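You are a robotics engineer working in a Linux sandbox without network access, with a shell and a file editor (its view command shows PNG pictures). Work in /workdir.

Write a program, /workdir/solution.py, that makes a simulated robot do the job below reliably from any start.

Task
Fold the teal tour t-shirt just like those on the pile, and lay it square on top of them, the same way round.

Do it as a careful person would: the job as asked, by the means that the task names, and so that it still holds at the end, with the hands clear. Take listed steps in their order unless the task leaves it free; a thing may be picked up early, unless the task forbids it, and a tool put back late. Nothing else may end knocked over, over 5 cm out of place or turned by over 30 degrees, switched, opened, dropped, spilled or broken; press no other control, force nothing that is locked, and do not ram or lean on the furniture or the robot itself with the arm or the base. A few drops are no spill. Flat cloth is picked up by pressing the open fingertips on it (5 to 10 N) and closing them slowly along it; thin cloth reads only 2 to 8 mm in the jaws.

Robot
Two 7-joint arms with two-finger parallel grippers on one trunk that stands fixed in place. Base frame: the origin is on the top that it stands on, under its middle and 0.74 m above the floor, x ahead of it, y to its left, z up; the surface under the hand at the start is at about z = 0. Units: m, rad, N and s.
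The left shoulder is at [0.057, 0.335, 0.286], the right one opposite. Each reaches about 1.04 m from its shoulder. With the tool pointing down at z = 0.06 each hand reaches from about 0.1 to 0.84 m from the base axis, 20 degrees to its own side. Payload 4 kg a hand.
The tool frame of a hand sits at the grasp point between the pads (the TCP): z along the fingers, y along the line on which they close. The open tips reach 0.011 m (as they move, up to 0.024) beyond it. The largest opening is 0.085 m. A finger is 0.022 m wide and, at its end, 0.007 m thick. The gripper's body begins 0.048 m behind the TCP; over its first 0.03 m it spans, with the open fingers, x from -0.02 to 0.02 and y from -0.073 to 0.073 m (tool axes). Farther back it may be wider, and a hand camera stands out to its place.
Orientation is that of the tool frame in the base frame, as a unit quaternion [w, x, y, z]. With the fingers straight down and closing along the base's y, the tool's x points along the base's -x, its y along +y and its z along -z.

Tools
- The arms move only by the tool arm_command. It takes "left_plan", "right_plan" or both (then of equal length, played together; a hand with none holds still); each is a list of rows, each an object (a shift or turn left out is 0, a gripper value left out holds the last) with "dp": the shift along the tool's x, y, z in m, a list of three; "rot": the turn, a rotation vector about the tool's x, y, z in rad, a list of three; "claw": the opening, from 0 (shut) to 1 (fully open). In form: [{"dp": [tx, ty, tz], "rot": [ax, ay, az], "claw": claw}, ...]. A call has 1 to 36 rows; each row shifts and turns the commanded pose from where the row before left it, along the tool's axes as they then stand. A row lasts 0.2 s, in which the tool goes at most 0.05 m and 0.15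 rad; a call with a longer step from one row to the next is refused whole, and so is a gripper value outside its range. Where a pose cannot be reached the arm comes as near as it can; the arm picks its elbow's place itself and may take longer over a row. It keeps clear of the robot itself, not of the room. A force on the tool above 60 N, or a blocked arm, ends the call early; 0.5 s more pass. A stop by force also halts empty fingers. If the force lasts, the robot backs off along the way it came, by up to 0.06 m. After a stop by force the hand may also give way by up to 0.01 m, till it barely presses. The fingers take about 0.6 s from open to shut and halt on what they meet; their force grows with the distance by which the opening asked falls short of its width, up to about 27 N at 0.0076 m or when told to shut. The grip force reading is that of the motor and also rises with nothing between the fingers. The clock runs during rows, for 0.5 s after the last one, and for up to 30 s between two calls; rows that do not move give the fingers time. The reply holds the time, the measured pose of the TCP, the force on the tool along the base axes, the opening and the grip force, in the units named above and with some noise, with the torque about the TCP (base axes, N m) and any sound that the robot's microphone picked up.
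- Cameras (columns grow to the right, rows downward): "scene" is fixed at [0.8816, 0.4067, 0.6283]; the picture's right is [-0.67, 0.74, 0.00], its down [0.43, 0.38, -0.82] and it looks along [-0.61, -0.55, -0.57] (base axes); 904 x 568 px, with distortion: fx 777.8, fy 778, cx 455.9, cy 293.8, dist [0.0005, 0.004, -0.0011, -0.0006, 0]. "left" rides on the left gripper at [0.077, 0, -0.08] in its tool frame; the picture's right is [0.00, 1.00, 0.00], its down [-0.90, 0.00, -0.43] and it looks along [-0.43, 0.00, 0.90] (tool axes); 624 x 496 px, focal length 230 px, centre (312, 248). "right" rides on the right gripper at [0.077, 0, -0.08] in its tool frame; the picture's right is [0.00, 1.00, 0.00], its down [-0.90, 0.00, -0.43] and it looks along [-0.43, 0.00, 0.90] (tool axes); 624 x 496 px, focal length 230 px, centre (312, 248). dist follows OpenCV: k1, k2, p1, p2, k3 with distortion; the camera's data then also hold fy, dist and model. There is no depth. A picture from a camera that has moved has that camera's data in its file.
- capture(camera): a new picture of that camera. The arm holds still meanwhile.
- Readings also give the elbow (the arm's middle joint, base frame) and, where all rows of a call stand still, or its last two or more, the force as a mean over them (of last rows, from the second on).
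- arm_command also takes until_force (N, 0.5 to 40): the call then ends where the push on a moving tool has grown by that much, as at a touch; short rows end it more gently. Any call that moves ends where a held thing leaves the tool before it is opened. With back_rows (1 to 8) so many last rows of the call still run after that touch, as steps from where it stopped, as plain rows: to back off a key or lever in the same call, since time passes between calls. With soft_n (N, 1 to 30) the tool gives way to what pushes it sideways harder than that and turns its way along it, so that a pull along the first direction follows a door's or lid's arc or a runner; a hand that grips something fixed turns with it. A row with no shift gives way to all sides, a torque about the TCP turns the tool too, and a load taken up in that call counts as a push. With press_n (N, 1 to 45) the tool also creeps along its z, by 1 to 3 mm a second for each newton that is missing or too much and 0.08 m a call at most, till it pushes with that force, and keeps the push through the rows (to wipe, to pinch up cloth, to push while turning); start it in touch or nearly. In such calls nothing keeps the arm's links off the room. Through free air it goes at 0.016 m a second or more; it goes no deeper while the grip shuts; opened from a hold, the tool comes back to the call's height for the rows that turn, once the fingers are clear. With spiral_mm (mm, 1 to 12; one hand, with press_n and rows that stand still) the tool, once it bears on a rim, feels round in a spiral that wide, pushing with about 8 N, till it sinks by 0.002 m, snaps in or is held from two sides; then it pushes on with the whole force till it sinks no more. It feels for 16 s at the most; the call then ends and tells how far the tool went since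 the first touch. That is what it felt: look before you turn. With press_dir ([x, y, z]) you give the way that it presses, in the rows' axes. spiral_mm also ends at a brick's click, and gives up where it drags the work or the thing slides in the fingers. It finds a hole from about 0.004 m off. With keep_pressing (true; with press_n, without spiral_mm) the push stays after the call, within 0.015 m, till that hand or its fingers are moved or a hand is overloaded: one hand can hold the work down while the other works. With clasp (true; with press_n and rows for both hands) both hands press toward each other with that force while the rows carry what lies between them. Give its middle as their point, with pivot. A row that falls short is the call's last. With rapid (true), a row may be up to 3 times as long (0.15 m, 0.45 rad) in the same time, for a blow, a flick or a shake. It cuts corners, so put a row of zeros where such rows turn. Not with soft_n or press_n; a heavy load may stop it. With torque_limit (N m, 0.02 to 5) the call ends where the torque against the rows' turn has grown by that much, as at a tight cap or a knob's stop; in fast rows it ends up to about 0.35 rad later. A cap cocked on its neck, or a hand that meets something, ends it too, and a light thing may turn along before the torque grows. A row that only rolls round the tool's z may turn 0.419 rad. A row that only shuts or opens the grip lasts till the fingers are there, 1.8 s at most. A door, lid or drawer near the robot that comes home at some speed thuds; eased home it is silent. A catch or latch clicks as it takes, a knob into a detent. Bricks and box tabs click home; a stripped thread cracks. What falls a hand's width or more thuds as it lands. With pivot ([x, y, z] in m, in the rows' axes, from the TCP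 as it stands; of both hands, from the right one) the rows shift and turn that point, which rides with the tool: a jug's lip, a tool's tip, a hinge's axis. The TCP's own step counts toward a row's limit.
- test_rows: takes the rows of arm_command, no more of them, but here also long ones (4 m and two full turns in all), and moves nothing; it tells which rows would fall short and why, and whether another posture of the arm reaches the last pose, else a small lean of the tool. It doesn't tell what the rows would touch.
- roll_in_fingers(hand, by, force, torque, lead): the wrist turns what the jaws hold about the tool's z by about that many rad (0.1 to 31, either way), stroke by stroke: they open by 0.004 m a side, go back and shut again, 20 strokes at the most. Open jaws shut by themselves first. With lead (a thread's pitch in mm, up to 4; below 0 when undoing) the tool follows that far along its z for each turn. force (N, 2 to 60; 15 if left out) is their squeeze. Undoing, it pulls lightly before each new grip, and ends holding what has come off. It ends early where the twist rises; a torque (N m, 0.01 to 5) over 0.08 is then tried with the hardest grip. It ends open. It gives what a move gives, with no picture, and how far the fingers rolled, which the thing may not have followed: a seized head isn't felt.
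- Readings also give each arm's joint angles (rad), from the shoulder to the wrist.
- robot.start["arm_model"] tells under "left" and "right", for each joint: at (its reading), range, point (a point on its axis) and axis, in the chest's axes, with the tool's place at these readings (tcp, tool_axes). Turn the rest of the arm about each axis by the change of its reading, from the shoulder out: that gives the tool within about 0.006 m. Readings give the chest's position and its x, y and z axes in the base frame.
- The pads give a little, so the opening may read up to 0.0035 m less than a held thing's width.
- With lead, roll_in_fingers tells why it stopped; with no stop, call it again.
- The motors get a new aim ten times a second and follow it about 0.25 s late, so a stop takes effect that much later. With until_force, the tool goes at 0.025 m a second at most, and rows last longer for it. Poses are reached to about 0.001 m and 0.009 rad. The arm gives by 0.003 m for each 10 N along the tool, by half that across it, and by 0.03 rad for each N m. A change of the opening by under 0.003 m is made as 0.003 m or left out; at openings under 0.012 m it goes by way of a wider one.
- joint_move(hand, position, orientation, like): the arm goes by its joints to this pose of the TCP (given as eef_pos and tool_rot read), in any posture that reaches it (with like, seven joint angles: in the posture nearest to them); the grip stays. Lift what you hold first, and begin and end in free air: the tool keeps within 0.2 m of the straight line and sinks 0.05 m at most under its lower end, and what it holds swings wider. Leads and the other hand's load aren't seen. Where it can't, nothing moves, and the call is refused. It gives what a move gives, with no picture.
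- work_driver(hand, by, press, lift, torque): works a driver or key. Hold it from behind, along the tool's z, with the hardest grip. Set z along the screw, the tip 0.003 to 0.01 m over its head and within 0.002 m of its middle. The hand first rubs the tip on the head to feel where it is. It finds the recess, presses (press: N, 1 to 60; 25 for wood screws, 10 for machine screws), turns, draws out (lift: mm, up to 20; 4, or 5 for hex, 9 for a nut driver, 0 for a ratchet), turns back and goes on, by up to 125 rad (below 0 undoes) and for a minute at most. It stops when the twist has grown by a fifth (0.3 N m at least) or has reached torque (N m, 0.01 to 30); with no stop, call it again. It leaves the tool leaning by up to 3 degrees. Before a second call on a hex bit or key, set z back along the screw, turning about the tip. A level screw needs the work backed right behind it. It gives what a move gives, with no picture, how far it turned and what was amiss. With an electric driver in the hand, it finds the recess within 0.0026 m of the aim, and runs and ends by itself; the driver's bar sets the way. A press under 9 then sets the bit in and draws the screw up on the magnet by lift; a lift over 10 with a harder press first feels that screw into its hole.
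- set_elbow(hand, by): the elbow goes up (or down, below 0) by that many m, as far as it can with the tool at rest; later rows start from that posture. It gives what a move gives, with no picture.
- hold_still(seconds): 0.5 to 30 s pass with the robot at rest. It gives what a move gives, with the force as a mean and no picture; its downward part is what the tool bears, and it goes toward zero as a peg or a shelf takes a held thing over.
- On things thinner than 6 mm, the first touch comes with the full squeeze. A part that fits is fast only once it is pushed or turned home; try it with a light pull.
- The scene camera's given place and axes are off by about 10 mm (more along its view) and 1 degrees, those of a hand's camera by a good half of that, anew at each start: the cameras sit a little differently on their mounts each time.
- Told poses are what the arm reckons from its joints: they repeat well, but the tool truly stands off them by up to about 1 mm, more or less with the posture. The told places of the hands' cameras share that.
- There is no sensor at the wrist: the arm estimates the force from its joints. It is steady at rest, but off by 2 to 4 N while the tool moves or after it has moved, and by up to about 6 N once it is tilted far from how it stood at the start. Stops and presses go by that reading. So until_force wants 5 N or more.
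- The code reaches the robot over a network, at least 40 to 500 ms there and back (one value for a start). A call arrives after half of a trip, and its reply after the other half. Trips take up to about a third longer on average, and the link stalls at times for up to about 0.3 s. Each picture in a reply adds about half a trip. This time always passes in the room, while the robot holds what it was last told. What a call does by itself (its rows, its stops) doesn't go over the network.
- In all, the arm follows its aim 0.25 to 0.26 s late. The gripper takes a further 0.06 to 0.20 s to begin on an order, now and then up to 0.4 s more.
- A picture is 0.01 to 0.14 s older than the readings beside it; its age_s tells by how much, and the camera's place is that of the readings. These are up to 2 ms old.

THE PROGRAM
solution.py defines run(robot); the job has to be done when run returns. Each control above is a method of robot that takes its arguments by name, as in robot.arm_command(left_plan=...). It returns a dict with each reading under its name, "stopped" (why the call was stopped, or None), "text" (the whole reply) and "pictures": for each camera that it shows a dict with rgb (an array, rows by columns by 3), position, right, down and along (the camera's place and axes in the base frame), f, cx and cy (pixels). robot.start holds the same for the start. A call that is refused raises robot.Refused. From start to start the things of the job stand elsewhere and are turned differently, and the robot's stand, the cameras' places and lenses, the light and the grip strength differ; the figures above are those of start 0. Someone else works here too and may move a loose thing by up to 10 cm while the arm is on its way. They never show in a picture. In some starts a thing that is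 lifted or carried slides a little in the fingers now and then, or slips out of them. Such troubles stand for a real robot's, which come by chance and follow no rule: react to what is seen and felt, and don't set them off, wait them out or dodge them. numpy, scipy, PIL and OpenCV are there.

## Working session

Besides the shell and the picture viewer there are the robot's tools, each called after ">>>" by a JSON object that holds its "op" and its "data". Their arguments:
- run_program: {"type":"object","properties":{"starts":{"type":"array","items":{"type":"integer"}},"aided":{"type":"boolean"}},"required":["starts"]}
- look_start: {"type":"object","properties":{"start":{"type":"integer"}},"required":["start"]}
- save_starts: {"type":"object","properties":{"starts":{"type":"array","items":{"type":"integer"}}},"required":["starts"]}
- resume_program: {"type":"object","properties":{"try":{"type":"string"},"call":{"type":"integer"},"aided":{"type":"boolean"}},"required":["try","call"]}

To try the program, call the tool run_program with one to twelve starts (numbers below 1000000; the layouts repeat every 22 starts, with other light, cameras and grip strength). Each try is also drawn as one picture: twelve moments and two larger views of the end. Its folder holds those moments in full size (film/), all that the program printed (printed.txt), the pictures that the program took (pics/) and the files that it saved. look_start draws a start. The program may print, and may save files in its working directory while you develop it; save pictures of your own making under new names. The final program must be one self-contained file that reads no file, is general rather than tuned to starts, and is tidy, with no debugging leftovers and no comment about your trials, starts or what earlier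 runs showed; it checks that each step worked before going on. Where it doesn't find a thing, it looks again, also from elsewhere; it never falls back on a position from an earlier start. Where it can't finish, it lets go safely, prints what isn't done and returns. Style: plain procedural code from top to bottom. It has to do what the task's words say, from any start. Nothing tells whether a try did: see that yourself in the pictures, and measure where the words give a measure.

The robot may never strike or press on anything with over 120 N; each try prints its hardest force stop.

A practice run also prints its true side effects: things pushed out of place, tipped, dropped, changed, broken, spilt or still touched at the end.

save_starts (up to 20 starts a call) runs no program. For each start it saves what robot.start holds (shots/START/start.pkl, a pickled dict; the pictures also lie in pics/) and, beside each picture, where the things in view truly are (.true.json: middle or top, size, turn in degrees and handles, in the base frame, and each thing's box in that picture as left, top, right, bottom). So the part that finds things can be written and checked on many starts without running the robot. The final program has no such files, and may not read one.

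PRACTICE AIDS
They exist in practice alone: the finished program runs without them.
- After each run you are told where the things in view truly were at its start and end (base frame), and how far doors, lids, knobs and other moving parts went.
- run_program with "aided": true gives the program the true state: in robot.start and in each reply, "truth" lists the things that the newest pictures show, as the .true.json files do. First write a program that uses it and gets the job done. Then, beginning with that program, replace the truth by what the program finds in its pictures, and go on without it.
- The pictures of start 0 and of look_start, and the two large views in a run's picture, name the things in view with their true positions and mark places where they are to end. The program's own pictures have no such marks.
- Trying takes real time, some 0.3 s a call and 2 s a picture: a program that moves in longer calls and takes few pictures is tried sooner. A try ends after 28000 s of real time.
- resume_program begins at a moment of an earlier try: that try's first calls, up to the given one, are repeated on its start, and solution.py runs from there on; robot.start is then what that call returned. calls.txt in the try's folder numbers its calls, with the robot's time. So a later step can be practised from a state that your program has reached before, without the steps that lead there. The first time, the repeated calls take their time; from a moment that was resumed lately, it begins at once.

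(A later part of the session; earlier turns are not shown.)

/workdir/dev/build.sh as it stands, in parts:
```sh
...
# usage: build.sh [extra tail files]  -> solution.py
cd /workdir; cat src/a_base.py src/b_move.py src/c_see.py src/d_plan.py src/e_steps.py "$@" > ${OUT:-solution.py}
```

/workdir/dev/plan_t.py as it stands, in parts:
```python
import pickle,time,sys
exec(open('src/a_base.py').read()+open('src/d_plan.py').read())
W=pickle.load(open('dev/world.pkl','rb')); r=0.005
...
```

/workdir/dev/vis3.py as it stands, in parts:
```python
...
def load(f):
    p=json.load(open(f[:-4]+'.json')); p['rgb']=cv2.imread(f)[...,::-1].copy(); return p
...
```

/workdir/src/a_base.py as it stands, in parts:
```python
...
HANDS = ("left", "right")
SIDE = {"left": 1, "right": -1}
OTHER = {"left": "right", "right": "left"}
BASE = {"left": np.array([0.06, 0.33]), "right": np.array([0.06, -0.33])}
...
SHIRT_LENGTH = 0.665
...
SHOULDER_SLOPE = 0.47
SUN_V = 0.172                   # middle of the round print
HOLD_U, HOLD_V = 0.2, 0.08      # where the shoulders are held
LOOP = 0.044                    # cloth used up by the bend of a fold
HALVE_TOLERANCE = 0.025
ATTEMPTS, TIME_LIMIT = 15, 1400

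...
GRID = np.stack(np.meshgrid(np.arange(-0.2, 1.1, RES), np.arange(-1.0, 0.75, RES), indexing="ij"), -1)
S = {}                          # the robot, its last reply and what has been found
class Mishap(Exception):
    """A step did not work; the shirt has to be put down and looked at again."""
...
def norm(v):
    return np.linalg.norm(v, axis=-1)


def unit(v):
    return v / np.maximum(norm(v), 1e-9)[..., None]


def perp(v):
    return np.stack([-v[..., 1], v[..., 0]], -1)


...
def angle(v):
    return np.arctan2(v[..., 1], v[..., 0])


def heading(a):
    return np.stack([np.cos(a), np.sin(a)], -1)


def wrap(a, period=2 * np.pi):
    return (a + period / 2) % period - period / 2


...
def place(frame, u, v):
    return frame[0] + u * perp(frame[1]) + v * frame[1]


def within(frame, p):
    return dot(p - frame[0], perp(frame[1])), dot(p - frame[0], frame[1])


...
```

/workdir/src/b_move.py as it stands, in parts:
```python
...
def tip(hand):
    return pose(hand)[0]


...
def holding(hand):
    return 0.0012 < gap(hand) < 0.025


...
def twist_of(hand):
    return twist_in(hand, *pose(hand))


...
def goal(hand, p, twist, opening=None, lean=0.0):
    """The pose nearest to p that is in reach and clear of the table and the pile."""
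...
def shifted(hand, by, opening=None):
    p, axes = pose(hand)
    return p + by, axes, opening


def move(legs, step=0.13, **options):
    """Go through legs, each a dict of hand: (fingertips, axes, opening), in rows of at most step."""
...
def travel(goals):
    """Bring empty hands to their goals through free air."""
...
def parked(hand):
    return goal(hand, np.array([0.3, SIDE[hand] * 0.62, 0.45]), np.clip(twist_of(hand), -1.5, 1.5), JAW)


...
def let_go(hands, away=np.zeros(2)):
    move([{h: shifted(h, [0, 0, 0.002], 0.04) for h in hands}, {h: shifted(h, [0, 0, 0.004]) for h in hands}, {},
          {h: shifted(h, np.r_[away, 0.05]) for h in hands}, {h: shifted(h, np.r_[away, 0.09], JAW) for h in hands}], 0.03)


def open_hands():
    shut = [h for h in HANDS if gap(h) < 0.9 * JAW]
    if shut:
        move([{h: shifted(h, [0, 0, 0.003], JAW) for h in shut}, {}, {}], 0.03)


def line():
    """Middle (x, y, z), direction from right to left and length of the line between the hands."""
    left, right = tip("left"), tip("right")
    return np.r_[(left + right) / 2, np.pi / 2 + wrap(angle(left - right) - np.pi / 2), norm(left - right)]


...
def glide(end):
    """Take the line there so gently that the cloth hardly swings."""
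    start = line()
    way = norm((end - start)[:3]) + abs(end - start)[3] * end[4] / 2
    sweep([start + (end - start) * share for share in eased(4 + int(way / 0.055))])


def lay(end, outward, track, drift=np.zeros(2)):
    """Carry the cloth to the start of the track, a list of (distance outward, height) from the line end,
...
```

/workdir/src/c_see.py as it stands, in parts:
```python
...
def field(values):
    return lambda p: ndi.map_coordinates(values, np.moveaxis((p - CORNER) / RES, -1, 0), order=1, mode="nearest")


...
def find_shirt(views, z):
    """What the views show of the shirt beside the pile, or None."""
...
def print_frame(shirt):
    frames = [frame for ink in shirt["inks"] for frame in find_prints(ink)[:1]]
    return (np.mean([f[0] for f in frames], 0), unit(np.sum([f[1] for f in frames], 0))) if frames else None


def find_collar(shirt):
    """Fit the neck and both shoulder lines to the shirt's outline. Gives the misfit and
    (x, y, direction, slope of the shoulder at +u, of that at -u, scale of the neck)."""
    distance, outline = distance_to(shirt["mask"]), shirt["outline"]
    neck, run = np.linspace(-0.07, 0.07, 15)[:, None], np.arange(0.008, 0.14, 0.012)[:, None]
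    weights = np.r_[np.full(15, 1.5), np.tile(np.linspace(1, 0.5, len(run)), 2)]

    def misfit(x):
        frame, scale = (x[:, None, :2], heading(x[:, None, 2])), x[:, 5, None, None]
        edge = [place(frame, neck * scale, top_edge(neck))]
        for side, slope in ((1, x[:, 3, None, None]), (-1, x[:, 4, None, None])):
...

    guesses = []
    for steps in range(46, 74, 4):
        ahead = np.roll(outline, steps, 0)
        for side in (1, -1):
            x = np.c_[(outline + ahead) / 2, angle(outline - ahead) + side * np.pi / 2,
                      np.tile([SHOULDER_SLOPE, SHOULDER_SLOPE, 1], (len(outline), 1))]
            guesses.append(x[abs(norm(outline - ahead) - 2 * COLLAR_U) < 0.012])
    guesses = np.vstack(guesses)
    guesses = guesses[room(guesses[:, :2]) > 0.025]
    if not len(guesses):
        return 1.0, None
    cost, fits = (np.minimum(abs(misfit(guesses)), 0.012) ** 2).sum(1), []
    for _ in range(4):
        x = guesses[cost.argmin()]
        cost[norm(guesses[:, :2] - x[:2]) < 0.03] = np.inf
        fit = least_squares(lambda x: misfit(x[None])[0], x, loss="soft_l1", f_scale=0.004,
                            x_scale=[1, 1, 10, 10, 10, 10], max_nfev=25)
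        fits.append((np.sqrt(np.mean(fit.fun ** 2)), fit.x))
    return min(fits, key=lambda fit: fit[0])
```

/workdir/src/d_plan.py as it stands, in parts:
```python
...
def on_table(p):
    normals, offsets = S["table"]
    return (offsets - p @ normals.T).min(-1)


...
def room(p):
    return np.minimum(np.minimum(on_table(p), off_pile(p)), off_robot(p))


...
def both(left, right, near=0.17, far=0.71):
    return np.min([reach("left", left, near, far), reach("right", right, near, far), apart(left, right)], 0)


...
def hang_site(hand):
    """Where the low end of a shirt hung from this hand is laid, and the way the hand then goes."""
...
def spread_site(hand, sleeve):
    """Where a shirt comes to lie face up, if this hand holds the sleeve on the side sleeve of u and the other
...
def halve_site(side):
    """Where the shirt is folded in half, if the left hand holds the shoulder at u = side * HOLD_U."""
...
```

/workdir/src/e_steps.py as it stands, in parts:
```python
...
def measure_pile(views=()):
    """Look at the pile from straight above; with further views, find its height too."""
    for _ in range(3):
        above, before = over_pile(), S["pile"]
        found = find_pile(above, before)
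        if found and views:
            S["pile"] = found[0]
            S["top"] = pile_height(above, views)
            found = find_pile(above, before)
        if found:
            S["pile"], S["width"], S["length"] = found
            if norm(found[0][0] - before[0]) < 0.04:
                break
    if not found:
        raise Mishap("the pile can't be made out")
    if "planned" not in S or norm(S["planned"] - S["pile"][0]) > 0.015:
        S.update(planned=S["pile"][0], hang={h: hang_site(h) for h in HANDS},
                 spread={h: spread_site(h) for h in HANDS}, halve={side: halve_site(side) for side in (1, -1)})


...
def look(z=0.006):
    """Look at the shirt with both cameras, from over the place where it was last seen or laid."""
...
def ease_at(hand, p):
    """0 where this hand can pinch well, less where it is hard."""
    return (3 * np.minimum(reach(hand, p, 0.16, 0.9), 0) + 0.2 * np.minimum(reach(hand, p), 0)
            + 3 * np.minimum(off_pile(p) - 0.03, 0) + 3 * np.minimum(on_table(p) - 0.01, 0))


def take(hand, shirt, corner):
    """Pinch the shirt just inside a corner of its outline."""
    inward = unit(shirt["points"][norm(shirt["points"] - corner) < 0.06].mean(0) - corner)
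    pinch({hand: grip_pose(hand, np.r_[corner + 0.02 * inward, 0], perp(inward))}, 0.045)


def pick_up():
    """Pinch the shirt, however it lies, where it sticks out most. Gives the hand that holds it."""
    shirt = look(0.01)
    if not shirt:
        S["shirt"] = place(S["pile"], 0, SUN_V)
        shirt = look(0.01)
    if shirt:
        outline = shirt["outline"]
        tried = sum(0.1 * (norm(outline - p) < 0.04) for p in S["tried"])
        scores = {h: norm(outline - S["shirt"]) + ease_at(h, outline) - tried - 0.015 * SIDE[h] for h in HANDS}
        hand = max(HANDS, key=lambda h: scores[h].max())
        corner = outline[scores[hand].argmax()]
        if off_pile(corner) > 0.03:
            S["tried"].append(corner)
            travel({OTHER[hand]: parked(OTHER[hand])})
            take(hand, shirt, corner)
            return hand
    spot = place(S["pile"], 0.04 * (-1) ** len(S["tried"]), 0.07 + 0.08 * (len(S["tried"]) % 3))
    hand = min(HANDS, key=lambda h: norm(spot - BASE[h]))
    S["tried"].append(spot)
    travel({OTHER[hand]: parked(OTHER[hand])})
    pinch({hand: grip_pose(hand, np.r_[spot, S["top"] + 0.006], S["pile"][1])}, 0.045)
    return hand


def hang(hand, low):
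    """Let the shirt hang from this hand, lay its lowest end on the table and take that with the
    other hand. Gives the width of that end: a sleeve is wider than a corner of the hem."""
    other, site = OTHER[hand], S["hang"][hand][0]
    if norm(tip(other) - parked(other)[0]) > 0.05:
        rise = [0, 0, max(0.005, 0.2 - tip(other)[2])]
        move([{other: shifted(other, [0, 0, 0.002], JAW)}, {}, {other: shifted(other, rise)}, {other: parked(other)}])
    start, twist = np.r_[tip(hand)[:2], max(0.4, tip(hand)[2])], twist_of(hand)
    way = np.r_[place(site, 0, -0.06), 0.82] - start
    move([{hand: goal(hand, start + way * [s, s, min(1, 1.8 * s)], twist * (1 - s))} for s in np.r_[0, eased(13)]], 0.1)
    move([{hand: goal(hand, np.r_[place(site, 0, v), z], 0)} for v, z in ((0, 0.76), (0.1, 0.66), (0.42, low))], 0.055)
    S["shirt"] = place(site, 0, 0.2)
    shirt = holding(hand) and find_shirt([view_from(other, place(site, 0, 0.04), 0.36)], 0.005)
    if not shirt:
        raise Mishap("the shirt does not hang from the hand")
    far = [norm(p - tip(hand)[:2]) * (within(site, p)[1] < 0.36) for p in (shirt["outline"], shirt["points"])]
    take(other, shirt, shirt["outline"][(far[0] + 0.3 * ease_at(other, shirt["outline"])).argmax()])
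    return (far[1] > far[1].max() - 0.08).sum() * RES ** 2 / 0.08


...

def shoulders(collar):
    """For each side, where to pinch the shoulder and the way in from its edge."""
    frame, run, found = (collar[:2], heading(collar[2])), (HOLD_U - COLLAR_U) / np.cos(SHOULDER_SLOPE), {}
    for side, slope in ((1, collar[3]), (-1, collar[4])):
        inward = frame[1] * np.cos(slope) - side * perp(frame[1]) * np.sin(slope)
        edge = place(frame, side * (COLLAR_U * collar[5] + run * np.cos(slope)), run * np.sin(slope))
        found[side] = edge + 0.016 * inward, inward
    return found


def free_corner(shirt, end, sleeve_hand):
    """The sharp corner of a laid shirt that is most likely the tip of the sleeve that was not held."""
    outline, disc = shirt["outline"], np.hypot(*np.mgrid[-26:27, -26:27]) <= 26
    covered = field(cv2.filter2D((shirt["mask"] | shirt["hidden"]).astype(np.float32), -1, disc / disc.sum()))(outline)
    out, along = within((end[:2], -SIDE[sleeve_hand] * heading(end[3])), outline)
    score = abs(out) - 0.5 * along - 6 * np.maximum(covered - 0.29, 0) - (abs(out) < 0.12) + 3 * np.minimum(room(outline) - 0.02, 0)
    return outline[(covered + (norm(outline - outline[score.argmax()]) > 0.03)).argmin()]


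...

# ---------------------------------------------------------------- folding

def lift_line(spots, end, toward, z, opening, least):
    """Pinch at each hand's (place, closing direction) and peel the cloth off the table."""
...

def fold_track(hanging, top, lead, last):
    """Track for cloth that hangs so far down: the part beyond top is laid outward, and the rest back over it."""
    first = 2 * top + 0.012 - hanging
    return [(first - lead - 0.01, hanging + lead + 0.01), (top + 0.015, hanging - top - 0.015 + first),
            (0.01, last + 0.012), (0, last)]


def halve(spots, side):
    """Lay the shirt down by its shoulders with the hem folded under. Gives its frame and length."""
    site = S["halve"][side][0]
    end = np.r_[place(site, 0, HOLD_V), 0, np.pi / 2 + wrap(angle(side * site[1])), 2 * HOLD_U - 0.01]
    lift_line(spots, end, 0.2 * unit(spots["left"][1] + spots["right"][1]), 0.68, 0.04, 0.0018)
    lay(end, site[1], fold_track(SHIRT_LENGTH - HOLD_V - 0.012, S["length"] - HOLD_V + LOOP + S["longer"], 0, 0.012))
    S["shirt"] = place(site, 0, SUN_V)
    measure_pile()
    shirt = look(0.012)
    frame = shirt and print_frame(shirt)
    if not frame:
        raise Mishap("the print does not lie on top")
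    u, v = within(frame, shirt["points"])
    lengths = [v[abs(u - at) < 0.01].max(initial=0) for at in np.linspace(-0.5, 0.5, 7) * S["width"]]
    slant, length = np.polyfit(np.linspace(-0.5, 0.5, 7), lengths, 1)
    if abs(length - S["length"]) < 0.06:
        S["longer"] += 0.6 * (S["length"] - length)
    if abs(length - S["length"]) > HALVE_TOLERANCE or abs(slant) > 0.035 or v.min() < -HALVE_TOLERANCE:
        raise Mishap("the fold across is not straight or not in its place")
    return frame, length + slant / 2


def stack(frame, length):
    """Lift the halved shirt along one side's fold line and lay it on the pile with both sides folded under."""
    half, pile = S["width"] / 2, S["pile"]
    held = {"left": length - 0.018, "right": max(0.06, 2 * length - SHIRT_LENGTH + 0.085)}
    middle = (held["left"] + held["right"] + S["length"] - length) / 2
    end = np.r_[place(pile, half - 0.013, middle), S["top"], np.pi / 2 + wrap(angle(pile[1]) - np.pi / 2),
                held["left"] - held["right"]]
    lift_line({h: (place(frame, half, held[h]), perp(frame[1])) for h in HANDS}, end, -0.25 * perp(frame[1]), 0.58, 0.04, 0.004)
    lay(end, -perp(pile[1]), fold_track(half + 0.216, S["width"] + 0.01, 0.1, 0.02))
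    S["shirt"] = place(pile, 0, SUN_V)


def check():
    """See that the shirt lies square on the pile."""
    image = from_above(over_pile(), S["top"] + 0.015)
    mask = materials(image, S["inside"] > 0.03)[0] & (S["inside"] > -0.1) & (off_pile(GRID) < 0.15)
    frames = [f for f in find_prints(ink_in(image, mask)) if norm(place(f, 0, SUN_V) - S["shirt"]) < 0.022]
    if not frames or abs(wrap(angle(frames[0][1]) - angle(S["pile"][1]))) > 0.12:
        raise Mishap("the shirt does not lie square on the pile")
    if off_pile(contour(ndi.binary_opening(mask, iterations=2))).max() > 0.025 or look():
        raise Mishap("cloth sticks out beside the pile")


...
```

View /workdir/pics/s2.png

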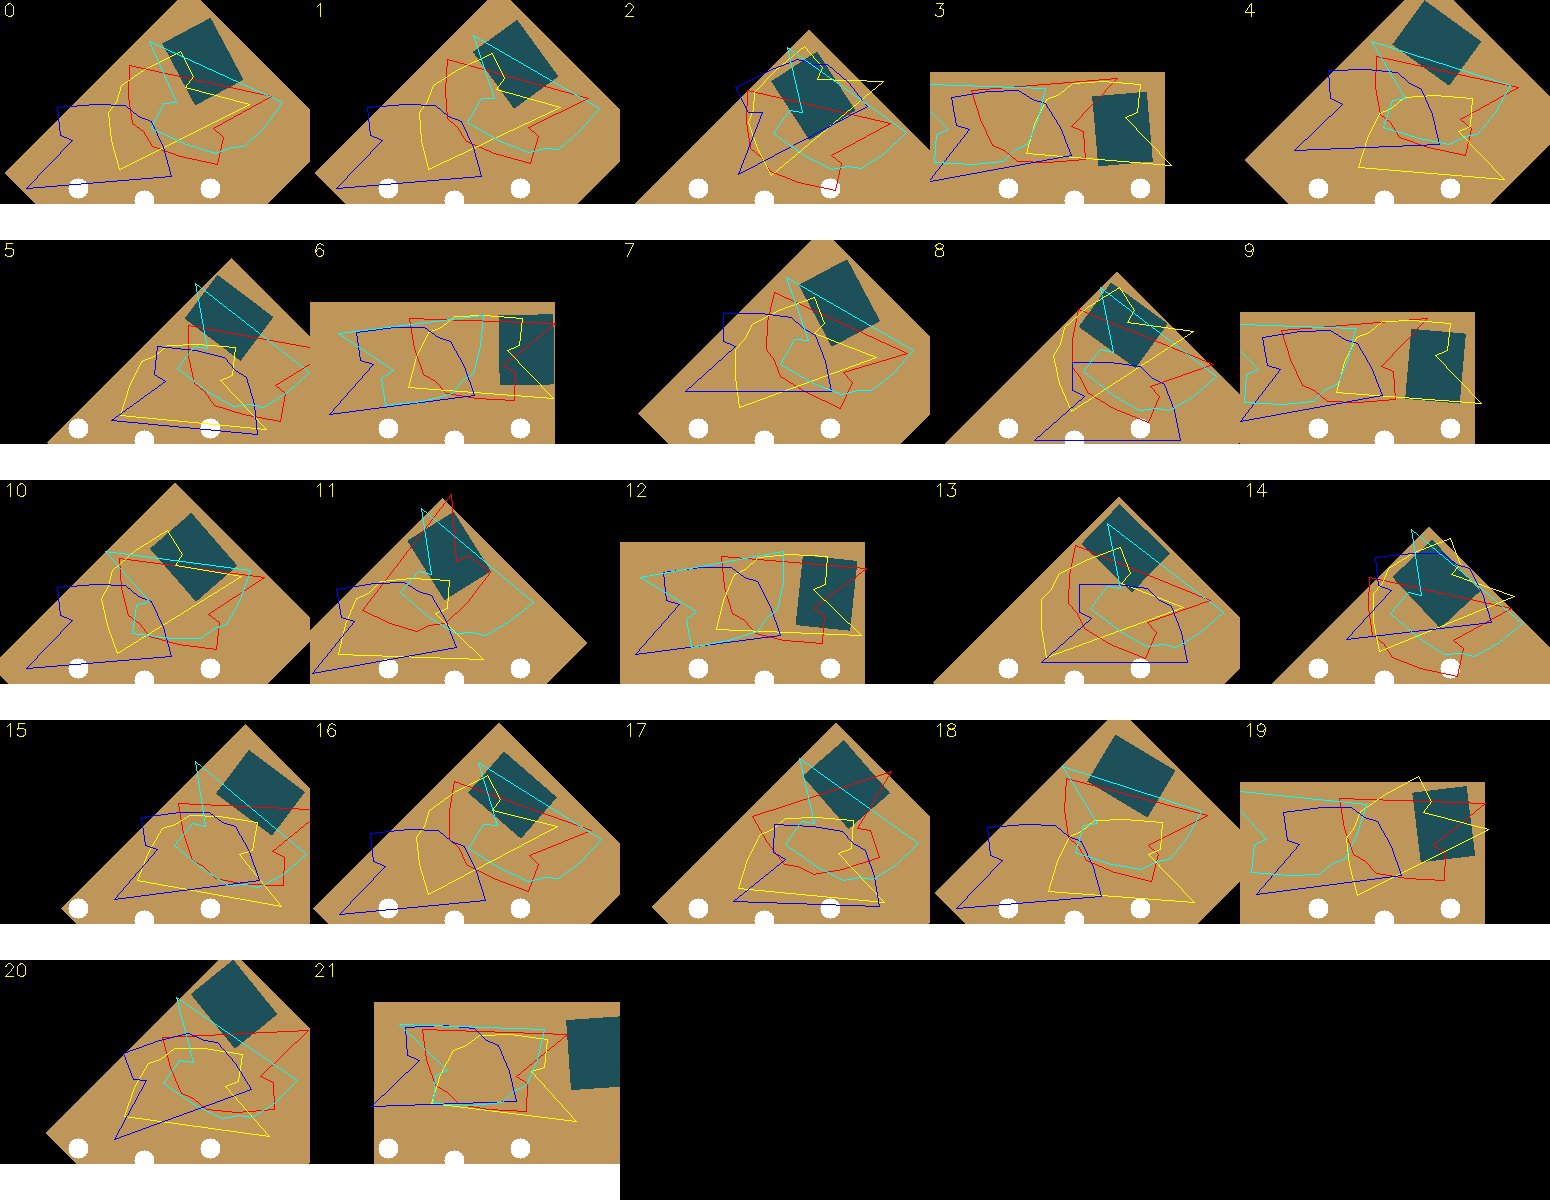

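View /workdir/pics/s.png

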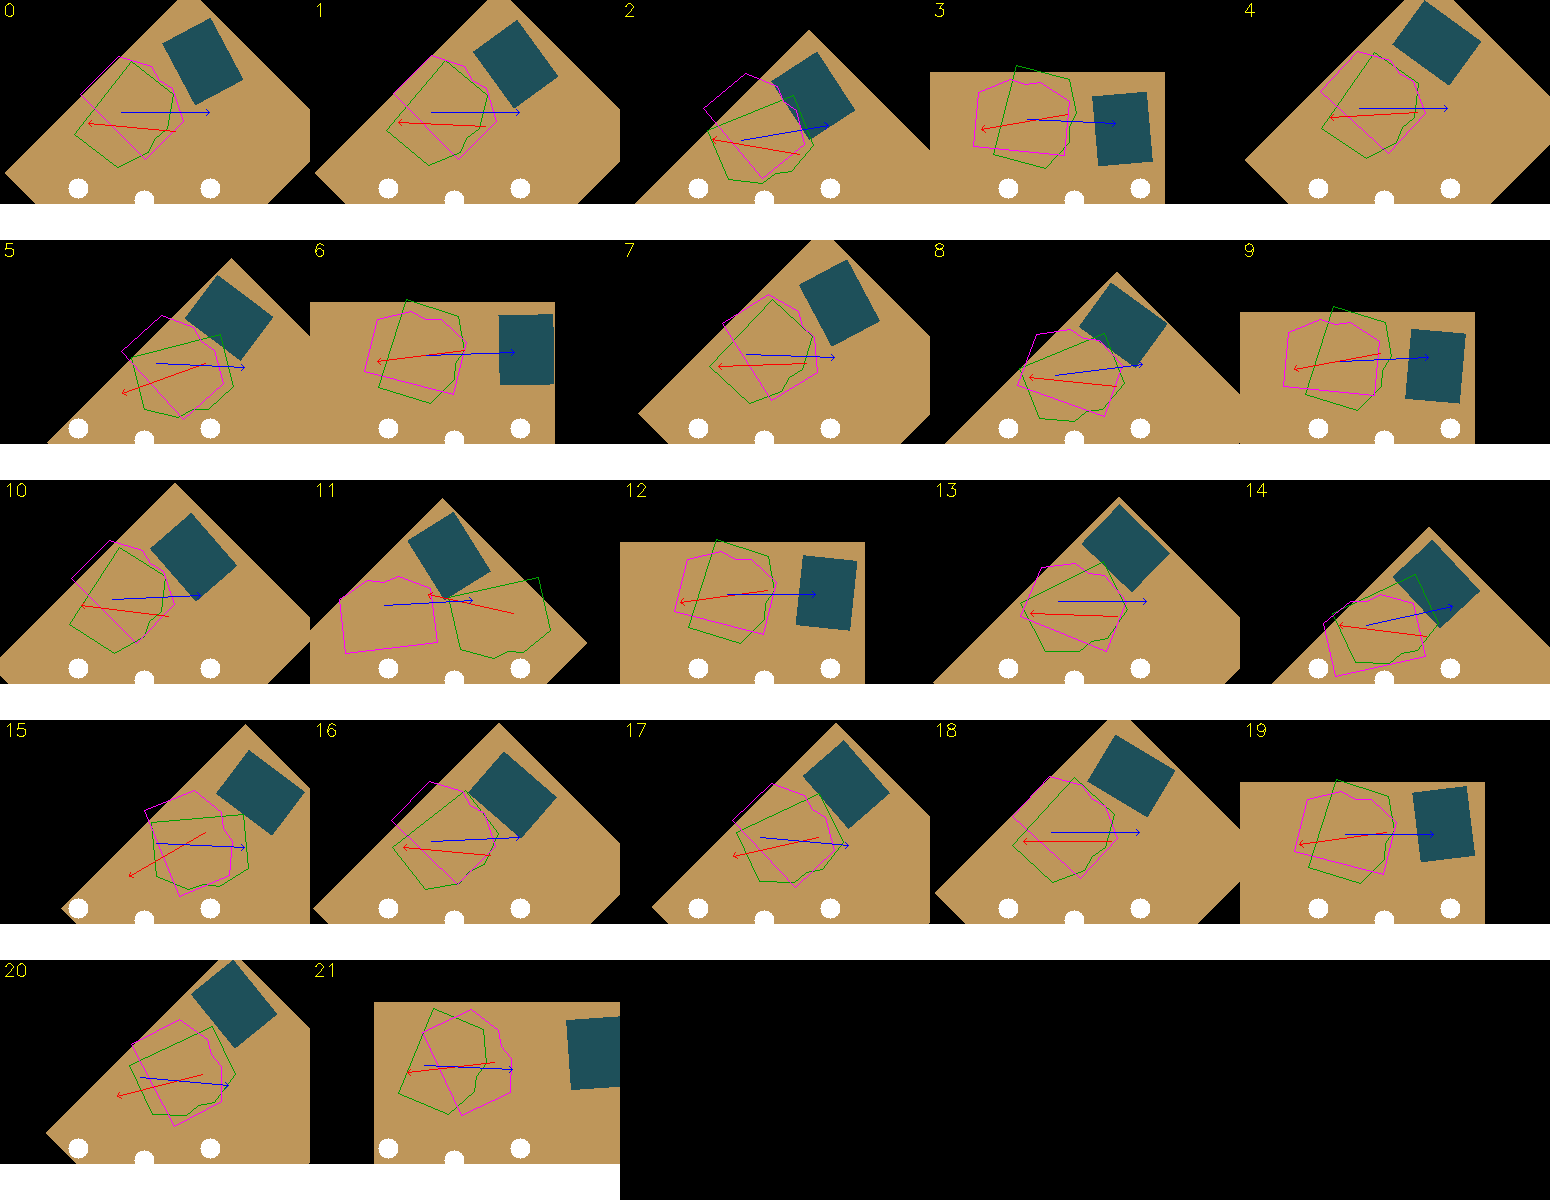

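```bash
cd /workdir && python3 - <<'E'
s=open('src/e_steps.py').read()
s=s.replace('''        if found:
            S["pile"], S["width"], S["length"] = found
            if norm(found[0][0] - before[0]) < 0.04:
                break
''','''        if found:
            S["pile"] = found[0]
            if views:
                S["width"], S["length"] = found[1:]
            if norm(found[0][0] - before[0]) < 0.04:
                break
''')
s=s.replace('''        S.update(planned=S["pile"][0], hang={h: hang_site(h) for h in HANDS},
                 spread={h: spread_site(h) for h in HANDS}, halve={side: halve_site(side) for side in (1, -1)})
''','''        S.update(planned=S["pile"][0], hang={h: hang_site(h) for h in HANDS}, halve={side: halve_site(side) for side in SIDES})
        S["spread"] = {(h, side): spread_site(h, side) for h in HANDS for side in SIDES}
''')
s=s.replace("- tried - 0.015 * SIDE[h] for h in HANDS}","- tried + 4 * S[\"spread\"][h, 1][1] for h in HANDS}")
s=s.replace('''    """Let the shirt hang from this hand, lay its lowest end on the table and take that with the
    other hand. Gives the width of that end: a sleeve is wider than a corner of the hem."""''','''    """Let the shirt hang from this hand, lay its lowest end on the table and take that with the other hand."""''')
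a=s.index('    far = [norm(p - tip(hand)'); b=s.index('def shoulders(')
s=s[:a]+'''    outline = shirt["outline"]
    far = norm(outline - tip(hand)[:2]) * (within(site, outline)[1] < 0.36)
    take(other, shirt, outline[(far + 0.3 * ease_at(other, outline)).argmax()])


def lay_between(hand, sleeve):
    """Stretch the shirt between the two held corners and lay it down. Gives the site."""
    site = S["spread"][hand, sleeve][0]
    end = np.r_[site[0], 0, np.pi / 2 + wrap(angle(-sleeve * SIDE[hand] * site[1])), min(max(line()[4], 0.56), 0.66)]
    move([{h: goal(h, np.r_[tip(h)[:2], 0.42], twist_of(h)) for h in HANDS}], 0.07)
    glide(end + np.r_[0.25 * site[1], 0.55, 0, 0])
    move([{h: shifted(h, np.r_[SIDE[h] * (0.735 - end[4]) / 2 * heading(end[3]), 0]) for h in HANDS}], 0.02, until_force=6)
    end[4] = line()[4] - 0.008 * bool(S["reply"]["stopped"])
    lay(end, site[1], [(0.4, 0.45), (0.19, 0.33), (0, S["top"] + 0.016)])
    let_go(HANDS, -0.03 * site[1])
    S["shirt"] = place(site, 0, 0.15)
    return site


'''+s[b:]
a=s.index('def free_corner('); b=s.index('# ---------------------------------------------------------------- folding')
s=s[:a]+'''def corner_at(shirt, scores):
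    """The sharp corner of the shirt's outline that scores best, and its score."""
    outline, disc = shirt["outline"], np.hypot(*np.mgrid[-26:27, -26:27]) <= 26
    covered = field(cv2.filter2D((shirt["mask"] | shirt["hidden"]).astype(np.float32), -1, disc / disc.sum()))(outline)
    scores = scores - 6 * np.maximum(covered - 0.29, 0) + 3 * np.minimum(room(outline) - 0.02, 0)
    return outline[(covered + (norm(outline - outline[scores.argmax()]) > 0.03)).argmin()], scores.max()


def spread():
    """Lay the shirt face up so that both shoulders lie open. Gives each hand's shoulder, and the
    side of u that the left hand gets."""
    hand = next((h for h in HANDS[::-1] if holding(h)), None)
    if not hand:
        open_hands()
        hand = pick_up()
    hang(hand, 0.34)
    hang(OTHER[hand], 0.44)
    sleeve = 1
    for attempt in range(4):
        site = lay_between(hand, sleeve)
        shirt = look()
        if not shirt:
            break
        outline, (misfit, collar) = shirt["outline"], find_collar(shirt)
        face = 1 if max(ink.sum() for ink in shirt["inks"]) > 15 else -1
        if misfit < 0.0032 and min(collar[3:5]) > 0.25:
            frame, spots = (collar[:2], heading(collar[2])), shoulders(collar)
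            tips = {side * face: corner_at(shirt, -norm(outline - place(frame, side * 0.35, 0.15))) for side in SIDES}
            margins = {s: S["halve"][s][1] + 9 * min(both(spots[s][0], spots[-s][0], 0.14, 0.8) + 0.015, 0) for s in SIDES}
            side, best = max(margins, key=margins.get), max(margin for _, margin in S["halve"].values())
            if (face > 0 and margins[side] >= min(best, 0.02) - 0.012 * (attempt + 1) and sleeves_out(shirt, frame)
                    and min(room(spot) for spot, _ in spots.values()) > 0.02):
                return {h: spots[side * SIDE[h]] for h in HANDS}, side
        else:
            along, out = within(site, outline)
            corner, score = corner_at(shirt, out + 0.5 * sleeve * along - (out < 0.08))
            tips = {face * (-sleeve if sleeve * within(site, corner)[0] > -0.05 else sleeve): (corner, score)}
        hand, sleeve = max(((h, side) for h in HANDS for side in tips),
                           key=lambda k: ease_at(k[0], tips[k[1]][0]) + tips[k[1]][1] + 3 * min(S["spread"][k][1], 0.03))
        if attempt < 3:
            travel({OTHER[hand]: parked(OTHER[hand])})
            take(hand, shirt, tips[sleeve][0])
            hang(hand, 0.44)
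    raise Mishap("the collar does not come to lie open")


'''+s[b:]
s=s.replace('''def corner_at(''','''def sleeves_out(shirt, frame):
    """Whether no sleeve is folded back over or under its shoulder, as far as can be seen."""
    spots = place(frame, np.array([[-0.27], [0.27]]), 0.16)
    return all(norm(shirt["points"] - p).min() < 0.015 or room(p) < 0.03 for p in spots)


def corner_at(''')
a=s.index('def fold_track('); b=s.index('def check(')
s=s[:a]+'''def halve(spots, side):
    """Lay the shirt down by its shoulders with the hem folded under. Gives its frame and length."""
    site, wanted = S["halve"][side][0], S["length"] - 0.006
    end = np.r_[place(site, 0, HOLD_V), 0, np.pi / 2 + wrap(angle(side * site[1])), 2 * HOLD_U - 0.01]
    lift_line(spots, end, 0.2 * unit(spots["left"][1] + spots["right"][1]), 0.68, 0.04, 0.0018)
    lay(end, site[1], halve_track(wanted + S["longer"]))
    let_go(HANDS, -0.02 * site[1])
    S["shirt"] = place(site, 0, SUN_V)
    measure_pile()
    frame, length = halved_frame(look(0.012))
    if abs(length - wanted) < 0.06:
        S["longer"] += 0.6 * (wanted - length)
    if abs(length - wanted) > HALVE_TOLERANCE:
        raise Mishap("the fold across is not in its place")
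    return frame, length


def halve_track(length, run_up=0.05):
    hanging, fold = SHIRT_LENGTH - HOLD_V, length - HOLD_V
    hem = 2 * fold + LOOP - hanging
    return [(hem - run_up, hanging + 0.01), (hem + 0.2, hanging - 0.1), (fold + 0.04, hanging - fold + hem - 0.02),
            (0.01, 0.024), (0, 0.012)]


def halved_frame(shirt):
    """Frame and length of the halved shirt: square to the fold, from the middle of the collar."""
    frame = shirt and print_frame(shirt)
    if not frame:
        raise Mishap("the print does not lie on top")
    misfit, collar = find_collar(shirt, frame)
    across, (u, v) = np.linspace(-0.14, 0.14, 15), within(frame, shirt["points"])
    slant, length = np.polyfit(across, [v[abs(u - at) < 0.01].max(initial=0) for at in across], 1)
    if misfit > COLLAR_TOLERANCE or abs(slant) > 0.13:
        raise Mishap("the collar does not lie open, or the fold across is not straight")
    down = heading(angle(frame[1]) - np.arctan(slant))
    return (collar[:2], down), (place(frame, 0, length) - collar[:2]) @ down


def stack(frame, length):
    """Lift the halved shirt along one side's fold line and lay it on the pile with both sides folded under."""
    half, pile = S["width"] / 2, S["pile"]
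    held = {"left": length - 0.018, "right": max(0.06, 2 * length + LOOP - SHIRT_LENGTH + 0.025)}
    middle = (held["left"] + held["right"] + S["length"] - length) / 2 - 0.004
    end = np.r_[place(pile, half - 0.013, middle), S["top"], np.pi / 2 + wrap(angle(pile[1]) - np.pi / 2),
                held["left"] - held["right"]]
    lift_line({h: (place(frame, half, held[h]), perp(frame[1])) for h in HANDS}, end, -0.25 * perp(frame[1]), 0.58, 0.04, 0.004)
    lay(end, -perp(pile[1]), stack_track(), -SKEW * pile[1])
    let_go(HANDS, 0.02 * perp(pile[1]))
    S["shirt"] = place(pile, 0, SUN_V)


def stack_track(lead=0.1):
    hanging, fold = S["width"] / 2 + 0.216, S["width"] + 0.01
    first = 2 * fold + 0.012 - hanging
    return [(first - lead - 0.01, hanging + lead + 0.01), (fold + 0.015, hanging - fold - 0.015 + first), (0.01, 0.032), (0, 0.02)]


'''+s[b:]
open('src/e_steps.py','w').write(s)

s=open('src/a_base.py').read()
s=s.replace('SIDE = {"left": 1, "right": -1}\n','SIDES = (1, -1)\nSIDE = {"left": 1, "right": -1}\n')
s=s.replace("LOOP = 0.044  ","LOOP = 0.026  ").replace("HALVE_TOLERANCE = 0.025\n","HALVE_TOLERANCE, COLLAR_TOLERANCE = 0.02, 0.004\nSKEW = 0.06                     # by how much the halved shirt hangs askew, per metre\n")
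open('src/a_base.py','w').write(s)

s=open('src/c_see.py').read()
s=s.replace('''def find_collar(shirt):
    """Fit the neck and both shoulder lines to the shirt's outline. Gives the misfit and
    (x, y, direction, slope of the shoulder at +u, of that at -u, scale of the neck)."""''','''def find_collar(shirt, near=None):
    """Fit the neck and both shoulder lines to the shirt's outline, anywhere or near a frame. Gives the
    misfit and (x, y, direction, slope of the shoulder at +u, of that at -u, scale of the neck)."""''')
s=s.replace('''    guesses = np.vstack(guesses)
    guesses = guesses[room(guesses[:, :2]) > 0.025]
''','''    guesses = np.vstack(guesses)
    guesses = guesses[room(guesses[:, :2]) > 0.025]
    if near:
        guesses = np.r_[near[0], angle(near[1]), SHOULDER_SLOPE, SHOULDER_SLOPE, 1][None]
''')
open('src/c_see.py','w').write(s)
E
cat > dev/half_t.py <<'E'
import sys,glob,pickle,re,os
exec(''.join(open('/workdir/src/%s.py'%n).read() for n in('a_base','b_move','c_see','d_plan','e_steps')))
COLLAR_TOLERANCE=1
for f in sorted(glob.glob(sys.argv[1]+'/look*halve.pkl')):
    L=pickle.load(open(f,'rb')); S.clear(); S.update(L['S']); S['inside']=on_table(GRID); sh=find_shirt(L['data'],0.012); p=print_frame(sh)
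    if not p: print(f,'no print'); continue
    e,c=find_collar(sh,p)
    try: F,l=halved_frame(sh)
    except Mishap as m: print(f,m); continue
    print(f[9:-4],'misfit %.4f'%e,np.round(c[3:],2),'L %.3f'%l,'sun',np.round(within(F,place(p,0,SUN_V)),3),'turn print %.1f collar %.1f'%(np.degrees(wrap(angle(p[1])-angle(F[1]))),np.degrees(wrap(c[2]-angle(F[1])))),L['T'] and [np.round(within(F,np.array(q[:2])),3).tolist() for q in L['T']['own_corners'][:2]+[L['T']['neck']]])
E
python3 dev/half_t.py 'runs/015_*'
```

```text
start44/look17_halve misfit 0.0060 [0.51 0.13 1.02] L 0.322 sun [-0.019  0.157] turn print -5.0 collar 8.4 [[-0.241, 0.047], [0.118, 0.04], [0.004, 0.045]]
start45/look06_halve misfit 0.0055 [0.42 0.16 1.  ] L 0.316 sun [0.022 0.174] turn print -0.1 collar 3.5 [[-0.221, 0.064], [0.164, 0.068], [0.015, 0.039]]
start46/look08_halve misfit 0.0026 [0.55 0.43 0.92] L 0.359 sun [0.007 0.167] turn print -2.4 collar 1.0 [[-0.144, 0.137], [0.191, 0.213], [-0.003, 0.013]]
start50/look06_halve misfit 0.0014 [0.46 0.33 0.98] L 0.341 sun [-0.011  0.15 ] turn print -1.8 collar 0.6 [[-0.22, 0.21], [0.18, 0.19], [-0.002, 0.014]]
start51/look10_halve misfit 0.0009 [0.46 0.49 0.98] L 0.351 sun [-0.01   0.159] turn print -2.1 collar -2.4 [[-0.259, 0.113], [0.149, 0.171], [0.0, 0.013]]
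start54/look06_halve misfit 0.0019 [0.59 0.45 0.97] L 0.353 sun [-0.007  0.167] turn print -3.8 collar 1.4 [[-0.246, 0.18], [0.149, 0.139], [-0.003, 0.013]]
start56/look06_halve misfit 0.0073 [0.13 0.05 1.01] L 0.274 sun [-0.011  0.111] turn print -2.7 collar 3.7 [[-0.206, 0.035], [0.176, 0.034], [0.023, 0.069]]
start60/look10_halve misfit 0.0014 [0.55 0.48 0.95] L 0.348 sun [-0.015  0.162] turn print -5.3 collar -1.0 [[-0.226, 0.134], [0.108, 0.168], [-0.001, 0.015]]
```

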